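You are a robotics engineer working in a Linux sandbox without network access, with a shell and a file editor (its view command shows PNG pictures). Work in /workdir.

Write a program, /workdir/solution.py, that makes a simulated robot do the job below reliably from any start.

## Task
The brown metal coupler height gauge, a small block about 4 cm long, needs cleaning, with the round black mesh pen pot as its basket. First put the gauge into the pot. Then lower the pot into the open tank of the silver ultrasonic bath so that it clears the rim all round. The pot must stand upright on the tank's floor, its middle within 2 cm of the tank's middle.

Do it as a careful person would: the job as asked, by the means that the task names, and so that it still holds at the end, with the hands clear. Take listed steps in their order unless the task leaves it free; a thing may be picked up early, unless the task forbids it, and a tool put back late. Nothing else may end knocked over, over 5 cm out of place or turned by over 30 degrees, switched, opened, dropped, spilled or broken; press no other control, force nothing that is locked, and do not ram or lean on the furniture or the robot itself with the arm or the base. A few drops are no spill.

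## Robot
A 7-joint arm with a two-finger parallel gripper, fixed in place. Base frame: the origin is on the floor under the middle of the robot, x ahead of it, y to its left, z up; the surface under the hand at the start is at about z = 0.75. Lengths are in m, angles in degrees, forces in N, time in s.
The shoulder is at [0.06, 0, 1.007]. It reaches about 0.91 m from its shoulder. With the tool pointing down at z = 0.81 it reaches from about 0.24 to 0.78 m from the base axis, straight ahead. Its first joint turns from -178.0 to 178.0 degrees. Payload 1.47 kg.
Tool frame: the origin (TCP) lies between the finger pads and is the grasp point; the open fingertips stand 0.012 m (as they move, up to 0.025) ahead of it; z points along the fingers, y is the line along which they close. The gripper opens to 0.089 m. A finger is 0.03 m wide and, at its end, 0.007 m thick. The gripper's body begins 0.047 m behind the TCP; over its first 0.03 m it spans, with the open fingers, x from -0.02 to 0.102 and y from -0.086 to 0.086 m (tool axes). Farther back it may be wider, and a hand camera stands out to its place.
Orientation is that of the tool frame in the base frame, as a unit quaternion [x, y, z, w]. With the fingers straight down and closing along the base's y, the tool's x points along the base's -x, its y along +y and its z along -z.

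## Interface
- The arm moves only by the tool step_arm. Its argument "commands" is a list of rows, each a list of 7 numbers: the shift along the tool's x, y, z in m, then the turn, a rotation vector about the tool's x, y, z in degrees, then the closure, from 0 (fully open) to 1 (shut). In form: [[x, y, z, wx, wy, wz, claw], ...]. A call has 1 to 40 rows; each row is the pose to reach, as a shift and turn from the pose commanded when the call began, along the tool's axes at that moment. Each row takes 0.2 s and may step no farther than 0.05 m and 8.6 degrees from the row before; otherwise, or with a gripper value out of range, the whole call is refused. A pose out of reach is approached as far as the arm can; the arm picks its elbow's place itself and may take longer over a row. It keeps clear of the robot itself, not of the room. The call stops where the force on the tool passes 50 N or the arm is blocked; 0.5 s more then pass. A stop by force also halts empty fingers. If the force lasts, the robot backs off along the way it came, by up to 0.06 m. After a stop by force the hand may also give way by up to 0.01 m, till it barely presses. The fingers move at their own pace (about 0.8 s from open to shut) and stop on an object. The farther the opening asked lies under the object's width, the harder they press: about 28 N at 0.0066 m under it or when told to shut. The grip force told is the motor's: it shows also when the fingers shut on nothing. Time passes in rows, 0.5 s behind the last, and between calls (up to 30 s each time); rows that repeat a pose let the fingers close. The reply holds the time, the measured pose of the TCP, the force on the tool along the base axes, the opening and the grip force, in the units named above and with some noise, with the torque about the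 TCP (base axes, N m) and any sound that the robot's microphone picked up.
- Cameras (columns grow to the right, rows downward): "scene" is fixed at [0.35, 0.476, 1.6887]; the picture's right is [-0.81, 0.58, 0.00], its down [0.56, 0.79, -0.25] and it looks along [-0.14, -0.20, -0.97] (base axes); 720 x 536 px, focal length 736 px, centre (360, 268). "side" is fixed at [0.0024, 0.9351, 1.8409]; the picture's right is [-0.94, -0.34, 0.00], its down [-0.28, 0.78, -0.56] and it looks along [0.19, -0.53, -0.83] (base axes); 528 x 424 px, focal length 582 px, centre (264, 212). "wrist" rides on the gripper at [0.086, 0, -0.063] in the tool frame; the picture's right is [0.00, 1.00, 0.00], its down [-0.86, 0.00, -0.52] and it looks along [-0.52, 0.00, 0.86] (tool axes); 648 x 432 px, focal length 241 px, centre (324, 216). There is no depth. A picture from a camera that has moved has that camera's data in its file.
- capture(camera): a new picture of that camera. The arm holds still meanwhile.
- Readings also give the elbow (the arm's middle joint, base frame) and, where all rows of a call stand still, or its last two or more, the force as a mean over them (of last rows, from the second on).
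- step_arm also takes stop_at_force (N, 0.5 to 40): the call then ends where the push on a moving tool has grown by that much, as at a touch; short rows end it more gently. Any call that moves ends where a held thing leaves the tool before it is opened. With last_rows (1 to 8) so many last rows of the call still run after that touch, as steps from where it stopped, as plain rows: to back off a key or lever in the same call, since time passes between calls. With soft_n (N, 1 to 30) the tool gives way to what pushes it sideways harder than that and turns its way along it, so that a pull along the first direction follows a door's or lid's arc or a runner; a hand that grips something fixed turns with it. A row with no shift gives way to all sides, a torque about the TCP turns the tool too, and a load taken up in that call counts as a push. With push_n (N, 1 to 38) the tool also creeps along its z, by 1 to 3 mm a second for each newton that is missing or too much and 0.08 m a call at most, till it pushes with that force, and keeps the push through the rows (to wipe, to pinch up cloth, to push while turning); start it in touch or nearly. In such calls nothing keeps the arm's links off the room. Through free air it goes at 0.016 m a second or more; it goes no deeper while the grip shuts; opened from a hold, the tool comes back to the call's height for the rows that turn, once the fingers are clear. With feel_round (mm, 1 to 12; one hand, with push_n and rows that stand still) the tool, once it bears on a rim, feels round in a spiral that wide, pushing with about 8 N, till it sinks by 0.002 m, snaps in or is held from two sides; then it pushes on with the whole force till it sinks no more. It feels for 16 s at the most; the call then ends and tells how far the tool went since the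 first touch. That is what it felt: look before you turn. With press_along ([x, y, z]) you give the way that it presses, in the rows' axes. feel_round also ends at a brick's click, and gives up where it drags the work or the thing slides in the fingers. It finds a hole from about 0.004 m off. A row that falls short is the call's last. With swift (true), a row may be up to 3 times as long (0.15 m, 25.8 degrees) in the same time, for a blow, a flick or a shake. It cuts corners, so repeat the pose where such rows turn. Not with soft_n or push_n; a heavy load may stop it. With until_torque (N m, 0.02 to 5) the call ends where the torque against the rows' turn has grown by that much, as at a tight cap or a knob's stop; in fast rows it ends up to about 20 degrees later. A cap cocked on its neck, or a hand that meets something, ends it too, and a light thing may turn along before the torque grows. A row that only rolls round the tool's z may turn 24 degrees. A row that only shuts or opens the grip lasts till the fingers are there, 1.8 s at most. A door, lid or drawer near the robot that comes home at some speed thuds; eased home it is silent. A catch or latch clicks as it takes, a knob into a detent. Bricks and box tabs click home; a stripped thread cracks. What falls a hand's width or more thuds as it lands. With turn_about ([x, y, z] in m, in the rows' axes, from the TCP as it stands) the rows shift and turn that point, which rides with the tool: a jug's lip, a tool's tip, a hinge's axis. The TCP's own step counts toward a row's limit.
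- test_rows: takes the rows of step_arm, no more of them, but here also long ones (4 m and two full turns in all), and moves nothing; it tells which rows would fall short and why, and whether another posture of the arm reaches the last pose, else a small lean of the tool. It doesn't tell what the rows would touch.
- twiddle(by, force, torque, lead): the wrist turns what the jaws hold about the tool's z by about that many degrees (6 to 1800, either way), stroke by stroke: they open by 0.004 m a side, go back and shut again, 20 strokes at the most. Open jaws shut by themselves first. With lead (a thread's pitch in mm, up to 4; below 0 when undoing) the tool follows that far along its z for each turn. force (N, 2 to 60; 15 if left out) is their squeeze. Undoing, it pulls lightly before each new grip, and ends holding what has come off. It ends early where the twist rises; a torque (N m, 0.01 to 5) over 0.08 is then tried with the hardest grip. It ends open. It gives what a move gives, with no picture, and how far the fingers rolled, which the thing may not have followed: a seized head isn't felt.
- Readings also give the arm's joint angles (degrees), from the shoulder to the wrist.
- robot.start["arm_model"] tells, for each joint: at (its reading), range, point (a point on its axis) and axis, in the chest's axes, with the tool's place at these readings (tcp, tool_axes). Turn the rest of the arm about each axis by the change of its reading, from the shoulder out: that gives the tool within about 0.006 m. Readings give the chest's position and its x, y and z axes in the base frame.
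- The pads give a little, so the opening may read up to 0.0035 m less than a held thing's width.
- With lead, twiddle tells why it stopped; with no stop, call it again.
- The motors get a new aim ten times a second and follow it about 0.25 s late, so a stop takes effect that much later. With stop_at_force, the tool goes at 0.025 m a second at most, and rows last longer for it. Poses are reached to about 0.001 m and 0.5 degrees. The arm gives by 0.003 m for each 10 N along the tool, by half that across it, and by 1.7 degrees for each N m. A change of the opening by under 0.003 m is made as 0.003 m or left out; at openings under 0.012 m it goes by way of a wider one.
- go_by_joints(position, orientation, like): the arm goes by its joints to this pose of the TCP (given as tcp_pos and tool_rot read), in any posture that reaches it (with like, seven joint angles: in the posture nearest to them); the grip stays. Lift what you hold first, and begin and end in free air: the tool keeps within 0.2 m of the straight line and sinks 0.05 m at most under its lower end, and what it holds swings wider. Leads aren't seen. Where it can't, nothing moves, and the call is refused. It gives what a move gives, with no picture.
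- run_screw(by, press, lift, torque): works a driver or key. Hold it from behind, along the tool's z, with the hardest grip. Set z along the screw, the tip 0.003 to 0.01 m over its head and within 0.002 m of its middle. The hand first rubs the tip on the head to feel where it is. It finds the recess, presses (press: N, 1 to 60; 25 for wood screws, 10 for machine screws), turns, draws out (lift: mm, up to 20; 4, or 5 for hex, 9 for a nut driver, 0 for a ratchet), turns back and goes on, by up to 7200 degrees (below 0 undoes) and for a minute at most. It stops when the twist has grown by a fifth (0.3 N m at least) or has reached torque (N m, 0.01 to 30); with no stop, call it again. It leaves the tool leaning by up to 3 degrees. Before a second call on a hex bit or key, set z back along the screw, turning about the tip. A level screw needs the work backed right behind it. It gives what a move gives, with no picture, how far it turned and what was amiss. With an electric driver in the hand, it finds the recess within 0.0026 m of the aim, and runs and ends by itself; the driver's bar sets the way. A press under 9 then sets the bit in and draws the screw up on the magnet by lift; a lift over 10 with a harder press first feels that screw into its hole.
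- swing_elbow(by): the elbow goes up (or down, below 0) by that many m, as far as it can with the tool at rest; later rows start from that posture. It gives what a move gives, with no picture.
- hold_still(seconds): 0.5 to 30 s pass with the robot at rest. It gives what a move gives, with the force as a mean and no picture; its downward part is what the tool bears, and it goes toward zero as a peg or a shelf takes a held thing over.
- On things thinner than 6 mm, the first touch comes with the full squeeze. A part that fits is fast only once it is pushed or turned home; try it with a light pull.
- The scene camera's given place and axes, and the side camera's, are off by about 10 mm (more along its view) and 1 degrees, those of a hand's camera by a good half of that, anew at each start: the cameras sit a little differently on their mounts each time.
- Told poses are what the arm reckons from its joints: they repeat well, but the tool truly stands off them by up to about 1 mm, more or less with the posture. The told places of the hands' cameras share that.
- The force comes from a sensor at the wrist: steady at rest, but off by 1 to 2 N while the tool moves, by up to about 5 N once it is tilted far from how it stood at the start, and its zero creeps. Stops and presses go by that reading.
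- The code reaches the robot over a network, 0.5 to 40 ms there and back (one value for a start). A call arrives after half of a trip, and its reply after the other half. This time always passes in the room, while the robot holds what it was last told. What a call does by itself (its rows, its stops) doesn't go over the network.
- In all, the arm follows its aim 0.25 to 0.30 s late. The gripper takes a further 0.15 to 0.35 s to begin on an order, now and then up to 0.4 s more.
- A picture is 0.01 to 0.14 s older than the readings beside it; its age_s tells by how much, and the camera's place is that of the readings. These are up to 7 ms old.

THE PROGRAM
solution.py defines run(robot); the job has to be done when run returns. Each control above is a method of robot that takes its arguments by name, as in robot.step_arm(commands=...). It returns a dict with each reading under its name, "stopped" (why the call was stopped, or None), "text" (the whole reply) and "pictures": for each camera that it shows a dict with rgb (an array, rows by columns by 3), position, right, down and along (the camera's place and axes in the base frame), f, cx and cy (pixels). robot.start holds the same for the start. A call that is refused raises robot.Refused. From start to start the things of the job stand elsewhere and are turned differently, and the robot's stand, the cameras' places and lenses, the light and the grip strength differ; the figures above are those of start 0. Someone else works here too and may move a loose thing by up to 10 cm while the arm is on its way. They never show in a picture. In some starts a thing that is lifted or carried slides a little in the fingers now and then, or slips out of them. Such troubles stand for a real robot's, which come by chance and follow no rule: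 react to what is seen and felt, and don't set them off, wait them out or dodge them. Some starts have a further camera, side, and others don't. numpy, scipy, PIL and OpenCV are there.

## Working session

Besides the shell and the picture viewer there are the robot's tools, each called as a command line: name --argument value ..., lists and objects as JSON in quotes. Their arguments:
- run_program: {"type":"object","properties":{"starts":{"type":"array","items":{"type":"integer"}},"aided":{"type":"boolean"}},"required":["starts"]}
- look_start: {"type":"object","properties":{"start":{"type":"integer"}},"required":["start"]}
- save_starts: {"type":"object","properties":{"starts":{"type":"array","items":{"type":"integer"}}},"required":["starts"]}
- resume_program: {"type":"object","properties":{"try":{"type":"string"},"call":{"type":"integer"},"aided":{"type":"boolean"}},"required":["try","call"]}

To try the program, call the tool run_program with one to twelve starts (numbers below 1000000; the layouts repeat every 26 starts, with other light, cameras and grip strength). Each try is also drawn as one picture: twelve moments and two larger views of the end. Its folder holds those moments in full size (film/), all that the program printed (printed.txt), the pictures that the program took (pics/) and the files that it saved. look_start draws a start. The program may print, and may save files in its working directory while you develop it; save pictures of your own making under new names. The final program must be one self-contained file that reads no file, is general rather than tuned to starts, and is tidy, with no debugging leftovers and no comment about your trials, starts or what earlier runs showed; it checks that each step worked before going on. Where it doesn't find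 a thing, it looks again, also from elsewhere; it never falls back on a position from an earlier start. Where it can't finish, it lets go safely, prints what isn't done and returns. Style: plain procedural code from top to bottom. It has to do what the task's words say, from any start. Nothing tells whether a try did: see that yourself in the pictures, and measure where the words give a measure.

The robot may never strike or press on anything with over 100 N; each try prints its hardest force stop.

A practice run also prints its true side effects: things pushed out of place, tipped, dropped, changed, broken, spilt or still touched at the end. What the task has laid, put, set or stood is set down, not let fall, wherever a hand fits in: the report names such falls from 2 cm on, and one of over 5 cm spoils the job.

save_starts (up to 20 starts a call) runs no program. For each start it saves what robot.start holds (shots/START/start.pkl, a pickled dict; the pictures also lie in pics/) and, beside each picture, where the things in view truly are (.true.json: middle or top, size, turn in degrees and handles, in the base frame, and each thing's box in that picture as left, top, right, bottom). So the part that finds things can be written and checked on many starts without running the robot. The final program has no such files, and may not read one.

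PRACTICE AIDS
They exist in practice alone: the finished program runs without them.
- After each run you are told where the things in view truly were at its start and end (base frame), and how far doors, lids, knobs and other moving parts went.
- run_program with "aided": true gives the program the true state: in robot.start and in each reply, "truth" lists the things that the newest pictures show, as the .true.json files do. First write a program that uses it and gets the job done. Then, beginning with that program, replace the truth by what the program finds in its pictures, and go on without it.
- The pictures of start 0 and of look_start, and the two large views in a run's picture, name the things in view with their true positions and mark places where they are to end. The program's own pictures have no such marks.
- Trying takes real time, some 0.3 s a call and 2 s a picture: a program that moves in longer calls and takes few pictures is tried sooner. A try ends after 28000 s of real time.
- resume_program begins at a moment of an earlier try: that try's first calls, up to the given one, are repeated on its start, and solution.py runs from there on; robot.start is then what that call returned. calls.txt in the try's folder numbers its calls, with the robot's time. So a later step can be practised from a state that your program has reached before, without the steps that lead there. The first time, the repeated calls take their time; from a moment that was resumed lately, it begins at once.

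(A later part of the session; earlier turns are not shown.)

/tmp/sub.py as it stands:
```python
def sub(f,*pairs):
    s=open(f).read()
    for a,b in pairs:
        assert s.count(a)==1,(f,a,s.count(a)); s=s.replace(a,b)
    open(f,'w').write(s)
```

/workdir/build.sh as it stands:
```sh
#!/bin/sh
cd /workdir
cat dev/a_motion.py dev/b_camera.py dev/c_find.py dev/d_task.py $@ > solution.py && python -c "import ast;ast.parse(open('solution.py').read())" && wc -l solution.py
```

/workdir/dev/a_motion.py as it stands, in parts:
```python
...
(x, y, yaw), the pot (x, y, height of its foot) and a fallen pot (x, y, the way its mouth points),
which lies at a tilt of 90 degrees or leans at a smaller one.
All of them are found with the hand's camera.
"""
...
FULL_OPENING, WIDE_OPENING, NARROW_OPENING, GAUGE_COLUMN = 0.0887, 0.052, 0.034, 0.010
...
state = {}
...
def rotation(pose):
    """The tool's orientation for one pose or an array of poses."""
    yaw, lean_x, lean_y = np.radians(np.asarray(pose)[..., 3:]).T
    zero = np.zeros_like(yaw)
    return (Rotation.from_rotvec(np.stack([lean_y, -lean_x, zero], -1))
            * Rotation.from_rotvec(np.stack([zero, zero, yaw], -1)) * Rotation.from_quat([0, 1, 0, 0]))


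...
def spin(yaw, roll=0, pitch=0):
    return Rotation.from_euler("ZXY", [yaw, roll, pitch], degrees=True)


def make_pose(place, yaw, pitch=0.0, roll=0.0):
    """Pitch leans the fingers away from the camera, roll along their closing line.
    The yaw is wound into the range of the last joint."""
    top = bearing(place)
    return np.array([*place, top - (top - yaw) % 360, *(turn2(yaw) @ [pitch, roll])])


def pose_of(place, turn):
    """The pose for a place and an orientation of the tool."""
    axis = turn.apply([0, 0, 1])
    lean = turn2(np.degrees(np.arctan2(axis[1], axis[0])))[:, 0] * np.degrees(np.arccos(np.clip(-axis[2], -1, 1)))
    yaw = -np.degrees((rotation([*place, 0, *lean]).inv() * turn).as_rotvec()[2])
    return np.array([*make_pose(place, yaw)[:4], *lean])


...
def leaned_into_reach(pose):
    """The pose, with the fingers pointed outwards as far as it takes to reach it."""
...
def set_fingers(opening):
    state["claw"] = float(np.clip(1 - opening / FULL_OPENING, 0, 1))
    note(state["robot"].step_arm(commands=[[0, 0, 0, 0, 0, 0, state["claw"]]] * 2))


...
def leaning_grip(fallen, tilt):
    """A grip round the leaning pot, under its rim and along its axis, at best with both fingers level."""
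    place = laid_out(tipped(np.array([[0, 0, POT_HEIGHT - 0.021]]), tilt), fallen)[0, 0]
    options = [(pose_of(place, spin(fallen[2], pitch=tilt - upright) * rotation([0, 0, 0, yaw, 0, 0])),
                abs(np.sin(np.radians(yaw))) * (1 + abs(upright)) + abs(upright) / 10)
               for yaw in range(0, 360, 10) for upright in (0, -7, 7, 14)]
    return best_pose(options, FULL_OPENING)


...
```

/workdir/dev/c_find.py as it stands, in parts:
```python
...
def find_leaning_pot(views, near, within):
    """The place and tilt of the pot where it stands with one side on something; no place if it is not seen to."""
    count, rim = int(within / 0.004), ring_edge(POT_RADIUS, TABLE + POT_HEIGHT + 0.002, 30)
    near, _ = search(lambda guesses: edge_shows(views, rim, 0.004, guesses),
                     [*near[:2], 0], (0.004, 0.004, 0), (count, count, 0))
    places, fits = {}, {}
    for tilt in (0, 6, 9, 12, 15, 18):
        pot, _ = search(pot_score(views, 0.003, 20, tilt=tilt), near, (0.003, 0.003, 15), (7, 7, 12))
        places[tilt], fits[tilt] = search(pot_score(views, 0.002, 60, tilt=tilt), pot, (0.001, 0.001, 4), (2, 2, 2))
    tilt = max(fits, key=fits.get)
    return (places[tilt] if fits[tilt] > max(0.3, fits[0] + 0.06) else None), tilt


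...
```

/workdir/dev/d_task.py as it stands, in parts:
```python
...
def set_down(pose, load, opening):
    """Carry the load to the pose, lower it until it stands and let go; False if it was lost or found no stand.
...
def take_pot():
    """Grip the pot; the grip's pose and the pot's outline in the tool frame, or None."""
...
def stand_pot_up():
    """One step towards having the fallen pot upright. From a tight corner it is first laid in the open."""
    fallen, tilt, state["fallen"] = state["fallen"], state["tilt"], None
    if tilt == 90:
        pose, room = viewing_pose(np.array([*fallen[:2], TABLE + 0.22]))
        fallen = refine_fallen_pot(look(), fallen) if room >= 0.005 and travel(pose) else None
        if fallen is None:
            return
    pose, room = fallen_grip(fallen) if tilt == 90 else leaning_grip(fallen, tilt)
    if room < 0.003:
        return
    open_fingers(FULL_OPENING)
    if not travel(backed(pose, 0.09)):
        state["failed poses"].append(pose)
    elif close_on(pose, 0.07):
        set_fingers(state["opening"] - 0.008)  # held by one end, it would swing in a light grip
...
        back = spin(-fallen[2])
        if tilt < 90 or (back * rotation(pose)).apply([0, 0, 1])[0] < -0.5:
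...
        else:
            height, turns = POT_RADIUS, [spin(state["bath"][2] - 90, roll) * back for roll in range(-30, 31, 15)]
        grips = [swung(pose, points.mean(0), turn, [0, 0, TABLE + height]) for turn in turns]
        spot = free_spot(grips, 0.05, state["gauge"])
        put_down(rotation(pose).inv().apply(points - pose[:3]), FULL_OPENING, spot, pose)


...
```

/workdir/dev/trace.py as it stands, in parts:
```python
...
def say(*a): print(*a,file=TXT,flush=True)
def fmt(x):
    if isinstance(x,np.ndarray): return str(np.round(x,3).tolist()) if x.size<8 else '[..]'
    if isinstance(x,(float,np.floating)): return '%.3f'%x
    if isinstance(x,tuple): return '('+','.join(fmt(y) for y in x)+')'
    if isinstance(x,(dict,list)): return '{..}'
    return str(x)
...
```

run_program --starts '[19,13,5,7]' --aided true

```text
start 19: the program ran to its end; ended at 244 s after 104 calls; force stops 0; side effects: none; picture: runs/063_start19/film.png
truly, at the start (base frame, m): brown height gauge middle [0.242, 0.583, 0.756], turned 88.0 degrees; pen pot middle [0.202, 0.498, 0.799], turned 113.0 degrees; bath top [0.397, 0.465, 0.81], turned -90.0 degrees; wheelset middle [0.034, 0.465, 0.768], turned -59.0 degrees; flat wagon middle [0.11, 0.42, 0.772], turned -90.0 degrees; wheelset middle [0.044, 0.524, 0.768], turned -102.0 degrees; wheelset middle [0.036, 0.542, 0.768], turned -86.0 degrees; goods van middle [0.11, 0.57, 0.787], turned -90.0 degrees; track rubber middle [-0.18, 0.46, 0.76], turned -75.0 degrees; open wagon middle [-0.04, 0.68, 0.785], turned -90.0 degrees
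truly, at the end (base frame, m): brown height gauge middle [0.412, 0.464, 0.82], turned 108.0 degrees; pen pot middle [0.395, 0.465, 0.859], turned 109.0 degrees; bath top [0.397, 0.465, 0.81], turned -90.0 degrees; ultrasonic bath middle [0.397, 0.465, 0.84], turned -90.0 degrees; ultrasonic bath timer knob middle [0.301, 0.431, 0.782], turned to 0.0 degrees (shut 0.0, open 270.0); ultrasonic bath power button middle [0.307, 0.37, 0.776], slid to -0.0 (shut 0.0, open 0.002); ultrasonic bath plug middle [0.577, 0.59, 0.86], turned -90.0 degrees; wash bottle middle [0.429, 0.655, 0.855], turned 180.0 degrees; ultrasonic bath cord middle [0.539, 0.584, 0.774]; throttle plug middle [0.577, 0.7, 0.86], turned -90.0 degrees; flat wagon middle [0.11, 0.42, 0.772], turned -90.0 degrees; goods van middle [0.11, 0.57, 0.787], turned -90.0 degrees; throttle cord middle [0.375, 0.741, 0.761]
truly, parts that move: ultrasonic bath timer knob turns from 0 (shut) to 270 (open) degrees: 0 at the start, 0 to 0 on the way, 0 at the end; ultrasonic bath power button slides from 0 (shut) to 2 (open) mm: -0 at the start, -0 to -0 on the way, -0 at the end; label printer power button slides from 0 (shut) to 2 (open) mm: -0 at the start, -0 to -0 on the way, -0 at the end; throttle power key slides from 0 (shut) to 2 (open) mm: -0 at the start, -0 to -0 on the way, -0 at the end; direction slider slides from 0 (shut) to 18 (open) mm: 18 at the start, 18 to 18 on the way, 18 at the end; speed knob turns from 0 (shut) to 270 (open) degrees: 0 at the start, 0 to 0 on the way, 0 at the end; goods van axle turns from 0 (shut) to 360 (open) degrees: -0 at the start, -0 to -0 on the way, -0 at the end; goods van axle turns from 0 (shut) to 360 (open) degrees: -0 at the start, -0 to -0 on the way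, -0 at the end
staged True mode 1 [0.173, 0.485, 0.839, 0.0, 0.0, 0.0]
Done: the gauge is in the pot, and the pot stands in the middle of the tank.

start 13: the program ran to its end; ended at 246 s after 104 calls; force stops 0; side effects: none; picture: runs/063_start13/film.png
truly, at the start (base frame, m): brown height gauge middle [0.248, 0.553, 0.756], turned -109.0 degrees; pen pot middle [0.255, 0.371, 0.799], turned -7.0 degrees; bath top [0.447, 0.465, 0.81], turned -90.0 degrees; ultrasonic bath middle [0.447, 0.465, 0.84], turned -90.0 degrees; ultrasonic bath power button middle [0.357, 0.37, 0.776], slid to -0.0 (shut 0.0, open 0.002); ultrasonic bath timer knob middle [0.351, 0.431, 0.782], turned to 0.0 degrees (shut 0.0, open 270.0); flat wagon middle [0.16, 0.42, 0.772], turned -90.0 degrees
truly, at the end (base frame, m): brown height gauge middle [0.467, 0.465, 0.82], turned -97.0 degrees; pen pot middle [0.447, 0.465, 0.859], turned -7.0 degrees; bath top [0.447, 0.465, 0.81], turned -90.0 degrees; ultrasonic bath middle [0.447, 0.465, 0.84], turned -90.0 degrees; ultrasonic bath timer knob middle [0.351, 0.431, 0.782], turned to 0.0 degrees (shut 0.0, open 270.0); ultrasonic bath power button middle [0.357, 0.37, 0.776], slid to -0.0 (shut 0.0, open 0.002); ultrasonic bath plug middle [0.627, 0.59, 0.86], turned -90.0 degrees; wash bottle middle [0.479, 0.655, 0.855], turned 180.0 degrees; ultrasonic bath cord middle [0.589, 0.584, 0.774]; throttle plug middle [0.627, 0.7, 0.86], turned -90.0 degrees; flat wagon middle [0.16, 0.42, 0.772], turned -90.0 degrees; goods van middle [0.16, 0.57, 0.787], turned -90.0 degrees; throttle cord middle [0.425, 0.741, 0.761]
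truly, parts that move: ultrasonic bath power button slides from 0 (shut) to 2 (open) mm: -0 at the start, -0 to -0 on the way, -0 at the end; ultrasonic bath timer knob turns from 0 (shut) to 270 (open) degrees: 0 at the start, 0 to 0 on the way, 0 at the end; label printer power button slides from 0 (shut) to 2 (open) mm: -0 at the start, -0 to -0 on the way, -0 at the end; throttle power key slides from 0 (shut) to 2 (open) mm: -0 at the start, -0 to -0 on the way, -0 at the end; direction slider slides from 0 (shut) to 18 (open) mm: 18 at the start, 18 to 18 on the way, 18 at the end; open wagon axle turns from 0 (shut) to 360 (open) degrees: -0 at the start, -0 to -0 on the way, -0 at the end; speed knob turns from 0 (shut) to 270 (open) degrees: 0 at the start, 0 to 0 on the way, 0 at the end
staged True mode 3 [0.213, 0.485, 0.839, 0.0, 0.0, 0.0]
Done: the gauge is in the pot, and the pot stands in the middle of the tank.

start 5: the program ran to its end; ended at 316 s after 131 calls; force stops 0; side effects: none; picture: runs/063_start5/film.png
truly, at the start (base frame, m): brown height gauge middle [0.284, 0.556, 0.756], turned -44.0 degrees; pen pot middle [0.289, 0.427, 0.799], turned 32.0 degrees; bath top [0.447, 0.465, 0.81], turned -90.0 degrees; flat wagon middle [0.16, 0.42, 0.772], turned -90.0 degrees; ultrasonic bath power button middle [0.357, 0.37, 0.776], slid to -0.0 (shut 0.0, open 0.002); ultrasonic bath timer knob middle [0.351, 0.431, 0.782], turned to 0.0 degrees (shut 0.0, open 270.0); wheelset middle [0.084, 0.465, 0.768], turned -59.0 degrees; ultrasonic bath middle [0.447, 0.465, 0.84], turned -90.0 degrees; goods van middle [0.16, 0.57, 0.787], turned -90.0 degrees; wheelset middle [0.094, 0.524, 0.768], turned -102.0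 degrees; wheelset middle [0.086, 0.542, 0.768], turned -86.0 degrees
truly, at the end (base frame, m): brown height gauge middle [0.445, 0.467, 0.82], turned 22.0 degrees; pen pot middle [0.447, 0.466, 0.859], turned 33.0 degrees; bath top [0.447, 0.465, 0.81], turned -90.0 degrees; ultrasonic bath middle [0.447, 0.465, 0.84], turned -90.0 degrees; ultrasonic bath timer knob middle [0.351, 0.431, 0.782], turned to 0.0 degrees (shut 0.0, open 270.0); ultrasonic bath power button middle [0.357, 0.37, 0.776], slid to -0.0 (shut 0.0, open 0.002); ultrasonic bath plug middle [0.627, 0.59, 0.86], turned -90.0 degrees; wash bottle middle [0.479, 0.655, 0.855], turned 180.0 degrees; ultrasonic bath cord middle [0.589, 0.584, 0.774]; throttle plug middle [0.627, 0.7, 0.86], turned -90.0 degrees; flat wagon middle [0.16, 0.42, 0.772], turned -90.0 degrees; goods van middle [0.16, 0.57, 0.787], turned -90.0 degrees; throttle cord middle [0.425, 0.741, 0.761]
truly, parts that move: ultrasonic bath power button slides from 0 (shut) to 2 (open) mm: -0 at the start, -0 to -0 on the way, -0 at the end; ultrasonic bath timer knob turns from 0 (shut) to 270 (open) degrees: 0 at the start, 0 to 0 on the way, 0 at the end; label printer power button slides from 0 (shut) to 2 (open) mm: -0 at the start, -0 to -0 on the way, -0 at the end; throttle power key slides from 0 (shut) to 2 (open) mm: -0 at the start, -0 to -0 on the way, -0 at the end; direction slider slides from 0 (shut) to 18 (open) mm: 18 at the start, 18 to 18 on the way, 18 at the end; speed knob turns from 0 (shut) to 270 (open) degrees: 0 at the start, 0 to 0 on the way, 0 at the end
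staged True mode 0 [0.237, 0.485, 0.839, 0.0, 0.0, 0.0]
Done: the gauge is in the pot, and the pot stands in the middle of the tank.

start 7: the program ran to its end; ended at 257 s after 105 calls; force stops 0; side effects: none; picture: runs/063_start7/film.png
truly, at the start (base frame, m): brown height gauge middle [0.258, 0.547, 0.756], turned -61.0 degrees; pen pot middle [0.291, 0.345, 0.799], turned 153.0 degrees; bath top [0.447, 0.415, 0.81], turned -90.0 degrees; wheelset middle [0.084, 0.415, 0.768], turned -59.0 degrees; wheelset middle [0.094, 0.474, 0.768], turned -102.0 degrees; goods van middle [0.16, 0.52, 0.787], turned -90.0 degrees; wheelset middle [0.086, 0.492, 0.768], turned -86.0 degrees; flat wagon middle [0.16, 0.37, 0.772], turned -90.0 degrees; open wagon middle [0.01, 0.63, 0.785], turned -90.0 degrees; track rubber middle [-0.13, 0.41, 0.76], turned -75.0 degrees; direction slider middle [0.101, 0.71, 0.815], slid to 0.018 (shut 0.0, open 0.018); throttle power key middle [0.141, 0.72, 0.81], slid to -0.0 (shut 0.0, open 0.002)
truly, at the end (base frame, m): brown height gauge middle [0.461, 0.412, 0.82], turned -168.0 degrees; pen pot middle [0.445, 0.415, 0.859], turned 146.0 degrees; bath top [0.447, 0.415, 0.81], turned -90.0 degrees; ultrasonic bath middle [0.447, 0.415, 0.84], turned -90.0 degrees; ultrasonic bath timer knob middle [0.351, 0.381, 0.782], turned to 0.0 degrees (shut 0.0, open 270.0); ultrasonic bath power button middle [0.357, 0.32, 0.776], slid to -0.0 (shut 0.0, open 0.002); ultrasonic bath plug middle [0.627, 0.54, 0.86], turned -90.0 degrees; wash bottle middle [0.479, 0.605, 0.855], turned 180.0 degrees; ultrasonic bath cord middle [0.589, 0.534, 0.774]; throttle plug middle [0.627, 0.65, 0.86],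 turned -90.0 degrees; flat wagon middle [0.16, 0.37, 0.772], turned -90.0 degrees; goods van middle [0.16, 0.52, 0.787], turned -90.0 degrees; throttle cord middle [0.425, 0.691, 0.761]
truly, parts that move: direction slider slides from 0 (shut) to 18 (open) mm: 18 at the start, 18 to 18 on the way, 18 at the end; throttle power key slides from 0 (shut) to 2 (open) mm: -0 at the start, -0 to -0 on the way, -0 at the end; ultrasonic bath timer knob turns from 0 (shut) to 270 (open) degrees: 0 at the start, 0 to 0 on the way, 0 at the end; ultrasonic bath power button slides from 0 (shut) to 2 (open) mm: -0 at the start, -0 to -0 on the way, -0 at the end; label printer power button slides from 0 (shut) to 2 (open) mm: -0 at the start, -0 to -0 on the way, -0 at the end; speed knob turns from 0 (shut) to 270 (open) degrees: 0 at the start, 0 to 0 on the way, 0 at the end; open wagon axle turns from 0 (shut) to 360 (open) degrees: -0 at the start, -0 to -0 on the way, -0 at the end
staged True mode 1 [0.223, 0.435, 0.839, 0.0, 0.0, 0.0]
Done: the gauge is in the pot, and the pot stands in the middle of the tank.
```

```bash
cd /workdir && for s in 19 13 5 7; do echo == $s; sed -n '/STAGED/,$p' runs/063_start$s/trace.txt | grep -E "truth|leaning|free_spot|close_on|set_down|STOP|THUD|find_pot|take_pot" | cut -d'|' -f1 | cut -c1-140 | head -n 17; done
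```

```text
== 19
  find_leaning_pot ([0.178, 0.487, 0.0],12) 
  leaning_grip ([0.184, 0.487, 0.834, 0.0, -12.0, 0.0],0.035) 
  close_on True 
  free_spot [0.21, 0.652, 0.827, 0.0, 0.0, 0.0] 
   STOP stopped in row 19: the force on the tool changed by as much as was asked; the commanded pose now lie [0.209, 0.652, 0.828, -0.115, -
    set_down True 
  find_leaning_pot (None,0) 
  find_pot [0.21, 0.653, 0.75] 
      truth g [0.228, 0.65, 0.76] 108.0 0 p [0.21, 0.651, 0.799] 0
  find_pot [0.211, 0.653, 0.75] 
      truth g [0.228, 0.65, 0.76] 108.0 0 p [0.21, 0.651, 0.799] 0
      find_pot [0.213, 0.653, 0.75] 
    close_on True 
  take_pot ([0.212, 0.653, 0.827, 0.0, 0.0, 0.0],[..]) 
      truth g [0.413, 0.465, 0.982] 108.0 0 p [0.395, 0.467, 1.021] 0
   STOP stopped in row 12: the force on the tool changed by as much as was asked; the commanded pose now lie [0.396, 0.466, 0.887, 0.229, 0.
  set_down True 
== 13
  find_leaning_pot ([0.227, 0.485, 0.0],12) 
  leaning_grip ([0.233, 0.485, 0.834, 0.0, -12.0, 0.0],0.035) 
  close_on True 
  free_spot [0.258, 0.652, 0.827, 0.0, 0.0, 0.0] 
   STOP stopped in row 19: the force on the tool changed by as much as was asked; the commanded pose now lie [0.259, 0.652, 0.827, -0.344, 0
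    set_down True 
  find_leaning_pot (None,0) 
  find_pot [0.259, 0.652, 0.75] 
      truth g [0.281, 0.652, 0.76] -96.0 0 p [0.26, 0.652, 0.799] 0
  find_pot [0.258, 0.652, 0.75] 
      truth g [0.281, 0.652, 0.76] -96.0 0 p [0.26, 0.652, 0.799] 0
      find_pot [0.26, 0.652, 0.75] 
    close_on True 
  take_pot ([0.259, 0.652, 0.827, 0.5, 0.0, 0.0],[..]) 
      truth g [0.469, 0.465, 0.982] -97.0 1 p [0.448, 0.465, 1.02] 1
   STOP stopped in row 13: the force on the tool changed by as much as was asked; the commanded pose now lie [0.446, 0.466, 0.888, -0.229, -
  set_down True 
== 5
  find_leaning_pot ([0.235, 0.486, 0.0],9) 
  leaning_grip ([0.239, 0.486, 0.832, 0.0, -9.0, 0.0],0.034) 
  close_on True 
  free_spot [0.258, 0.64, 0.827, 0.0, 0.0, 0.0] 
   STOP stopped in row 19: the force on the tool changed by as much as was asked; the commanded pose now lie [0.258, 0.639, 0.828, 0.344, -0
    set_down True 
  find_leaning_pot (None,0) 
  find_pot [0.256, 0.64, 0.75] 
      truth g [0.255, 0.641, 0.76] 22.0 0 p [0.256, 0.639, 0.799] 0
  find_pot [0.254, 0.64, 0.75] 
      truth g [0.255, 0.641, 0.76] 22.0 0 p [0.256, 0.639, 0.799] 0
      find_pot [0.258, 0.64, 0.75] 
    close_on True 
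  take_pot ([0.256, 0.64, 0.827, 0.0, 0.0, 0.0],[..]) 
      truth g [0.444, 0.467, 0.982] 22.0 0 p [0.445, 0.465, 1.02] 0
   STOP stopped in row 12: the force on the tool changed by as much as was asked; the commanded pose now lie [0.447, 0.466, 0.888, -0.115, 0
  set_down True 
== 7
  find_leaning_pot ([0.228, 0.432, 23.0],9) 
  leaning_grip ([0.232, 0.434, 0.832, -137.0, -8.285, -3.517],0.022) 
  close_on True 
  free_spot [0.258, 0.604, 0.827, -140.0, 0.0, 0.0] 
   STOP stopped in row 18: the force on the tool changed by as much as was asked; the commanded pose now lie [0.258, 0.604, 0.829, -140.23, 
    set_down True 
  find_leaning_pot (None,0) 
  find_pot [0.257, 0.605, 0.75] 
      truth g [0.274, 0.602, 0.76] -167.0 0 p [0.258, 0.605, 0.799] 0
  find_pot [0.258, 0.605, 0.75] 
      truth g [0.274, 0.602, 0.76] -167.0 0 p [0.258, 0.605, 0.799] 0
      find_pot [0.259, 0.605, 0.75] 
    close_on True 
  take_pot ([0.258, 0.605, 0.827, 0.25, 0.0, 0.0],[..]) 
      truth g [0.46, 0.413, 0.981] -168.0 0 p [0.445, 0.416, 1.02] 0
   STOP stopped in row 13: the force on the tool changed by as much as was asked; the commanded pose now lie [0.445, 0.415, 0.888, -0.115, 0
  set_down True 
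```

```bash
cd /workdir && python - <<'E'
exec(open('/tmp/sub.py').read())
sub('dev/c_find.py',("fits[0] + 0.06)","fits[0] + 0.03)"))
E
cat > dev/p_lean.py <<'E'

_lower=lower_pot_into_tank
def lower_pot_into_tank():
    # staging: set the pot down on the cord
    if state.get('staged'): return _lower()
    held=take_pot()
    if held is None: return
    pose,outline=held
    van=np.array(TR['goods van']['centre']); off=np.random.default_rng().uniform(0.008,0.024)
    xy=van[:2]+[0.101,0.152]+off*np.array([0.5,-0.866])
    to=leaned_into_reach(make_pose([*xy,pose[2]+0.007],0))
    state['staged']=set_down(to,outline,FULL_OPENING)
    print('staged',state['staged'],'off',off,fmt(to)); say('STAGED',state['staged'],off)
_fl=find_leaning_pot
def find_leaning_pot(*a):
    say('      truth pot',TR.get('pen pot',{}).get('centre'),TR.get('pen pot',{}).get('tilt')); return _fl(*a)
E
./build.sh dev/trace.py dev/p_lean.py
```

```text
1159 solution.py
```

run_program --starts '[7,33,10]' --aided true

```text
start 7: the program ran to its end; ended at 257 s after 107 calls; force stops 0; side effects: none; picture: runs/064_start7/film.png
truly, at the start (base frame, m): brown height gauge middle [0.258, 0.547, 0.756], turned -61.0 degrees; pen pot middle [0.291, 0.345, 0.799], turned 153.0 degrees; bath top [0.447, 0.415, 0.81], turned -90.0 degrees; wheelset middle [0.084, 0.415, 0.768], turned -59.0 degrees; wheelset middle [0.094, 0.474, 0.768], turned -102.0 degrees; goods van middle [0.16, 0.52, 0.787], turned -90.0 degrees; wheelset middle [0.086, 0.492, 0.768], turned -86.0 degrees; flat wagon middle [0.16, 0.37, 0.772], turned -90.0 degrees; open wagon middle [0.01, 0.63, 0.785], turned -90.0 degrees; track rubber middle [-0.13, 0.41, 0.76], turned -75.0 degrees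; direction slider middle [0.101, 0.71, 0.815], slid to 0.018 (shut 0.0, open 0.018); throttle power key middle [0.141, 0.72, 0.81], slid to -0.0 (shut 0.0, open 0.002)
truly, at the end (base frame, m): brown height gauge middle [0.452, 0.412, 0.82], turned -161.0 degrees; pen pot middle [0.448, 0.416, 0.859], turned 149.0 degrees; bath top [0.447, 0.415, 0.81], turned -90.0 degrees; ultrasonic bath middle [0.447, 0.415, 0.84], turned -90.0 degrees; ultrasonic bath timer knob middle [0.351, 0.381, 0.782], turned to 0.0 degrees (shut 0.0, open 270.0); ultrasonic bath power button middle [0.357, 0.32, 0.776], slid to -0.0 (shut 0.0, open 0.002); ultrasonic bath plug middle [0.627, 0.54, 0.86], turned -90.0 degrees; wash bottle middle [0.479, 0.605, 0.855], turned 180.0 degrees; ultrasonic bath cord middle [0.589, 0.534, 0.774]; throttle plug middle [0.627, 0.65, 0.86], turned -90.0 degrees; flat wagon middle [0.16, 0.37, 0.772], turned -90.0 degrees; goods van middle [0.16, 0.52, 0.787], turned -90.0 degrees; throttle cord middle [0.425, 0.691, 0.761]
truly, parts that move: direction slider slides from 0 (shut) to 18 (open) mm: 18 at the start, 18 to 18 on the way, 18 at the end; throttle power key slides from 0 (shut) to 2 (open) mm: -0 at the start, -0 to -0 on the way, -0 at the end; ultrasonic bath timer knob turns from 0 (shut) to 270 (open) degrees: 0 at the start, 0 to 0 on the way, 0 at the end; ultrasonic bath power button slides from 0 (shut) to 2 (open) mm: -0 at the start, -0 to -0 on the way, -0 at the end; label printer power button slides from 0 (shut) to 2 (open) mm: -0 at the start, -0 to -0 on the way, -0 at the end; speed knob turns from 0 (shut) to 270 (open) degrees: 0 at the start, 0 to 0 on the way, 0 at the end; open wagon axle turns from 0 (shut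) to 360 (open) degrees: -0 at the start, -0 to -0 on the way, -0 at the end
staged True off 0.017605173840858208 [0.27, 0.657, 0.834, 0.0, 0.0, 0.0]
Done: the gauge is in the pot, and the pot stands in the middle of the tank.

start 33: the program ran to its end; ended at 373 s after 161 calls; force stops 0; side effects: none; picture: runs/064_start33/film.png
truly, at the start (base frame, m): brown height gauge middle [0.258, 0.547, 0.756], turned -61.0 degrees; pen pot middle [0.291, 0.345, 0.799], turned 153.0 degrees; bath top [0.447, 0.415, 0.81], turned -90.0 degrees; wheelset middle [0.084, 0.415, 0.768], turned -59.0 degrees; flat wagon middle [0.16, 0.37, 0.772], turned -90.0 degrees; wheelset middle [0.094, 0.474, 0.768], turned -102.0 degrees; wheelset middle [0.086, 0.492, 0.768], turned -86.0 degrees; goods van middle [0.16, 0.52, 0.787], turned -90.0 degrees; track rubber middle [-0.13, 0.41, 0.76], turned -75.0 degrees; open wagon middle [0.01, 0.63, 0.785], turned -90.0 degrees
truly, at the end (base frame, m): brown height gauge middle [0.451, 0.436, 0.821], turned -5.0 degrees; pen pot middle [0.447, 0.414, 0.859], turned 137.0 degrees; bath top [0.447, 0.415, 0.81], turned -90.0 degrees; ultrasonic bath middle [0.447, 0.415, 0.84], turned -90.0 degrees; ultrasonic bath plug middle [0.627, 0.54, 0.86], turned -90.0 degrees; wash bottle middle [0.479, 0.605, 0.855], turned 180.0 degrees; ultrasonic bath cord middle [0.589, 0.534, 0.774]; flat wagon middle [0.16, 0.37, 0.772], turned -90.0 degrees; goods van middle [0.16, 0.52, 0.787], turned -90.0 degrees; throttle cord middle [0.424, 0.691, 0.761]
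truly, parts that move: ultrasonic bath timer knob turns from 0 (shut) to 270 (open) degrees: 0 at the start, 0 to 0 on the way, 0 at the end; throttle power key slides from 0 (shut) to 2 (open) mm: -0 at the start, -0 to -0 on the way, -0 at the end; direction slider slides from 0 (shut) to 18 (open) mm: 18 at the start, 18 to 18 on the way, 18 at the end; label printer power button slides from 0 (shut) to 2 (open) mm: -0 at the start, -0 to -0 on the way, -0 at the end; ultrasonic bath power button slides from 0 (shut) to 2 (open) mm: -0 at the start, -0 to -0 on the way, -0 at the end; speed knob turns from 0 (shut) to 270 (open) degrees: 0 at the start, 0 to 0 on the way, 0 at the end; open wagon axle turns from 0 (shut) to 360 (open) degrees: -0 at the start, -0 to -0 on the way, -0 at the end; goods van axle turns from 0 (shut) to 360 (open) degrees: -0 at the start, -0 to -0 on the way, -0 at the end
slip at [0.255, 0.549, 0.895, -242.419, 0.119, 0.196] ['put_gauge_in_pot']
slip at [0.235, 0.6, 0.848, -225.795, -0.045, -0.106] ['put_gauge_in_pot']
staged True off 0.019887805317956586 [0.271, 0.655, 0.834, 0.0, 0.0, 0.0]
Done: the gauge is in the pot, and the pot stands in the middle of the tank.

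start 10: the program ran to its end; ended at 307 s after 130 calls; force stops 0; side effects: none; picture: runs/064_start10/film.png
truly, at the start (base frame, m): brown height gauge middle [0.366, 0.595, 0.756], turned 10.0 degrees; pen pot middle [0.244, 0.298, 0.799], turned -99.0 degrees; bath top [0.453, 0.385, 0.81], turned -112.0 degrees; track rubber middle [-0.13, 0.41, 0.76], turned -75.0 degrees; wheelset middle [0.084, 0.415, 0.768], turned -59.0 degrees; wheelset middle [0.094, 0.474, 0.768], turned -102.0 degrees; wheelset middle [0.086, 0.492, 0.768], turned -86.0 degrees; goods van middle [0.16, 0.52, 0.787], turned -90.0 degrees; open wagon middle [0.01, 0.63, 0.785], turned -90.0 degrees; flat wagon middle [0.16, 0.37, 0.772], turned -90.0 degrees
truly, at the end (base frame, m): brown height gauge middle [0.451, 0.383, 0.82], turned 33.0 degrees; pen pot middle [0.453, 0.385, 0.859], turned -76.0 degrees; bath top [0.453, 0.385, 0.81], turned -112.0 degrees; ultrasonic bath middle [0.453, 0.385, 0.84], turned -112.0 degrees; ultrasonic bath timer knob middle [0.351, 0.389, 0.782], turned to 0.0 degrees (shut 0.0, open 270.0); ultrasonic bath power button middle [0.334, 0.33, 0.776], slid to -0.0 (shut 0.0, open 0.002); ultrasonic bath plug middle [0.627, 0.54, 0.86], turned -90.0 degrees; ultrasonic bath cord middle [0.605, 0.494, 0.778]; wash bottle middle [0.479, 0.605, 0.855], turned 180.0 degrees; flat wagon middle [0.16, 0.37, 0.772], turned -90.0 degrees; goods van middle [0.16, 0.52, 0.787], turned -90.0 degrees; throttle cord middle [0.424, 0.691, 0.761]
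truly, parts that move: ultrasonic bath timer knob turns from 0 (shut) to 270 (open) degrees: 0 at the start, 0 to 0 on the way, 0 at the end; ultrasonic bath power button slides from 0 (shut) to 2 (open) mm: -0 at the start, -0 to -0 on the way, -0 at the end; throttle power key slides from 0 (shut) to 2 (open) mm: -0 at the start, -0 to -0 on the way, -0 at the end; direction slider slides from 0 (shut) to 18 (open) mm: 18 at the start, 18 to 18 on the way, 18 at the end; label printer power button slides from 0 (shut) to 2 (open) mm: -0 at the start, -0 to -0 on the way, -0 at the end; speed knob turns from 0 (shut) to 270 (open) degrees: 0 at the start, 0 to 0 on the way, 0 at the end
staged True off 0.019645764057288705 [0.271, 0.655, 0.834, 0.0, 0.0, 0.0]
Done: the gauge is in the pot, and the pot stands in the middle of the tank.
```

```bash
cd /workdir && for s in 7 33 10; do echo == $s; sed -n '/STAGED/,$p' runs/064_start$s/trace.txt | grep -E "truth pot|leaning|free_spot|close_on|set_down|THUD|still_there|take_pot" | cut -d'|' -f1 | cut -c1-140 | head -n 14; done
```

```text
== 7
      truth pot [0.274, 0.653, 0.803] 6
  find_leaning_pot ([0.274, 0.653, -56.0],6) 
  leaning_grip ([0.276, 0.651, 0.831, -56.0, -3.355, 4.974],0.036) 
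  close_on True 
  free_spot [0.258, 0.556, 0.827, -60.0, 0.0, 0.0] 
    set_down True 
      truth pot [0.258, 0.557, 0.799] 0
  find_leaning_pot (None,0) 
    pot_is_still_there True 
    close_on True 
  take_pot ([0.257, 0.557, 0.827, 0.25, 0.0, 0.0],[..]) 
  set_down True 
== 33
      truth pot [0.268, 0.65, 0.803] 7
  find_leaning_pot ([0.265, 0.65, -52.0],9) 
  leaning_grip ([0.268, 0.647, 0.832, -52.0, -5.541, 7.092],0.037) 
  close_on True 
  free_spot [0.258, 0.556, 0.827, -60.0, 0.0, 0.0] 
    set_down True 
      truth pot [0.259, 0.555, 0.799] 0
  find_leaning_pot (None,0) 
    pot_is_still_there True 
    close_on True 
  take_pot ([0.256, 0.554, 0.827, 0.0, 0.0, 0.0],[..]) 
  set_down True 
== 10
      truth pot [0.277, 0.651, 0.803] 6
  find_leaning_pot ([0.276, 0.653, -60.0],6) 
  leaning_grip ([0.277, 0.65, 0.831, -240.0, -3.0, 5.196],0.036) 
  close_on True 
  free_spot [0.294, 0.532, 0.827, -240.0, 0.0, -0.0] 
    set_down True 
      truth pot [0.296, 0.531, 0.799] 0
  find_leaning_pot (None,0) 
    pot_is_still_there True 
    close_on True 
  take_pot ([0.295, 0.532, 0.827, -21.25, 0.0, 0.0],[..]) 
  set_down True 
```

```bash
cd /workdir && python - <<'E'
exec(open('/tmp/sub.py').read())
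sub('dev/a_motion.py',('''which lies at a tilt of 90 degrees or leans at a smaller one.
All of them are found''','''which lies at a tilt of 90 degrees or leans at a smaller one. All of them are found'''),
('''    options = [(pose_of(place, spin(fallen[2], pitch=tilt - upright) * rotation([0, 0, 0, yaw, 0, 0])),
                abs(np.sin(np.radians(yaw))) * (1 + abs(upright)) + abs(upright) / 10)
               for yaw in range(0, 360, 10) for upright in (0, -7, 7, 14)]''',
'''    options = [(pose_of(place, spin(fallen[2], pitch=tilt - off) * rotation([0, 0, 0, yaw, 0, 0])),
                abs(np.sin(np.radians(yaw))) * (1 + abs(off)) + abs(off) / 10)
               for yaw in range(0, 360, 10) for off in (0, -7, 7, 14)]'''))
sub('dev/d_task.py',('''        set_fingers(state["opening"] - 0.008)  # held by one end''','''        set_fingers(state["opening"] - 0.008)  # held by one end'''))
E
./build.sh && md5sum solution.py && head -8 solution.py && sed -n '/^def stand_pot_up/,/^def lower_pot/p' solution.py && awk 'length>125' solution.py; grep -n "open(\|pickle\|truth\|print(" solution.py; python -m pyflakes solution.py 2>/dev/null
```

```text
1104 solution.py
c8e290faf2490a32e0b357f41183ac65  solution.py
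"""Put the height gauge into the mesh pot, then stand the pot in the tank of the ultrasonic bath.

A pose is an array [x, y, z, yaw, lean_x, lean_y]: the TCP, the hand's turn about the vertical
(0: fingers closing along y, camera on the -x side) and how far the fingers point towards +x and +y.
The bath is (x, y, yaw), its own x running across the tank, away from its front panel; the gauge is
(x, y, yaw), the pot (x, y, height of its foot) and a fallen pot (x, y, the way its mouth points),
which lies at a tilt of 90 degrees or leans at a smaller one. All of them are found with the hand's camera.
"""
def stand_pot_up():
    """One step towards having the fallen pot upright. From a tight corner it is first laid in the open."""
    fallen, tilt, state["fallen"] = state["fallen"], state["tilt"], None
    if tilt == 90:
        pose, room = viewing_pose(np.array([*fallen[:2], TABLE + 0.22]))
        fallen = refine_fallen_pot(look(), fallen) if room >= 0.005 and travel(pose) else None
        if fallen is None:
            return
    pose, room = fallen_grip(fallen) if tilt == 90 else leaning_grip(fallen, tilt)
    if room < 0.003:
        return
    open_fingers(FULL_OPENING)
    if not travel(backed(pose, 0.09)):
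        state["failed poses"].append(pose)
    elif close_on(pose, 0.07):
        set_fingers(state["opening"] - 0.008)  # held by one end, it would swing in a light grip
        points = laid_out(tipped(pot_outline(np.zeros(3)), tilt), fallen)[0]
        back = spin(-fallen[2])
        if tilt < 90 or (back * rotation(pose)).apply([0, 0, 1])[0] < -0.5:
            height, turns = POT_HEIGHT / 2, [spin(yaw, pitch=-tilt) * back for yaw in range(0, 360, 20)]
        else:
            height, turns = POT_RADIUS, [spin(state["bath"][2] - 90, roll) * back for roll in range(-30, 31, 15)]
        grips = [swung(pose, points.mean(0), turn, [0, 0, TABLE + height]) for turn in turns]
        spot = free_spot(grips, 0.05, state["gauge"])
        put_down(rotation(pose).inv().apply(points - pose[:3]), FULL_OPENING, spot, pose)


def lower_pot_into_tank():
1099:        print("Done: the gauge is in the pot, and the pot stands in the middle of the tank.")
1104:    print(f"Not done: {first_step}the loaded pot does not stand in the middle of the tank; {amiss}.")
```

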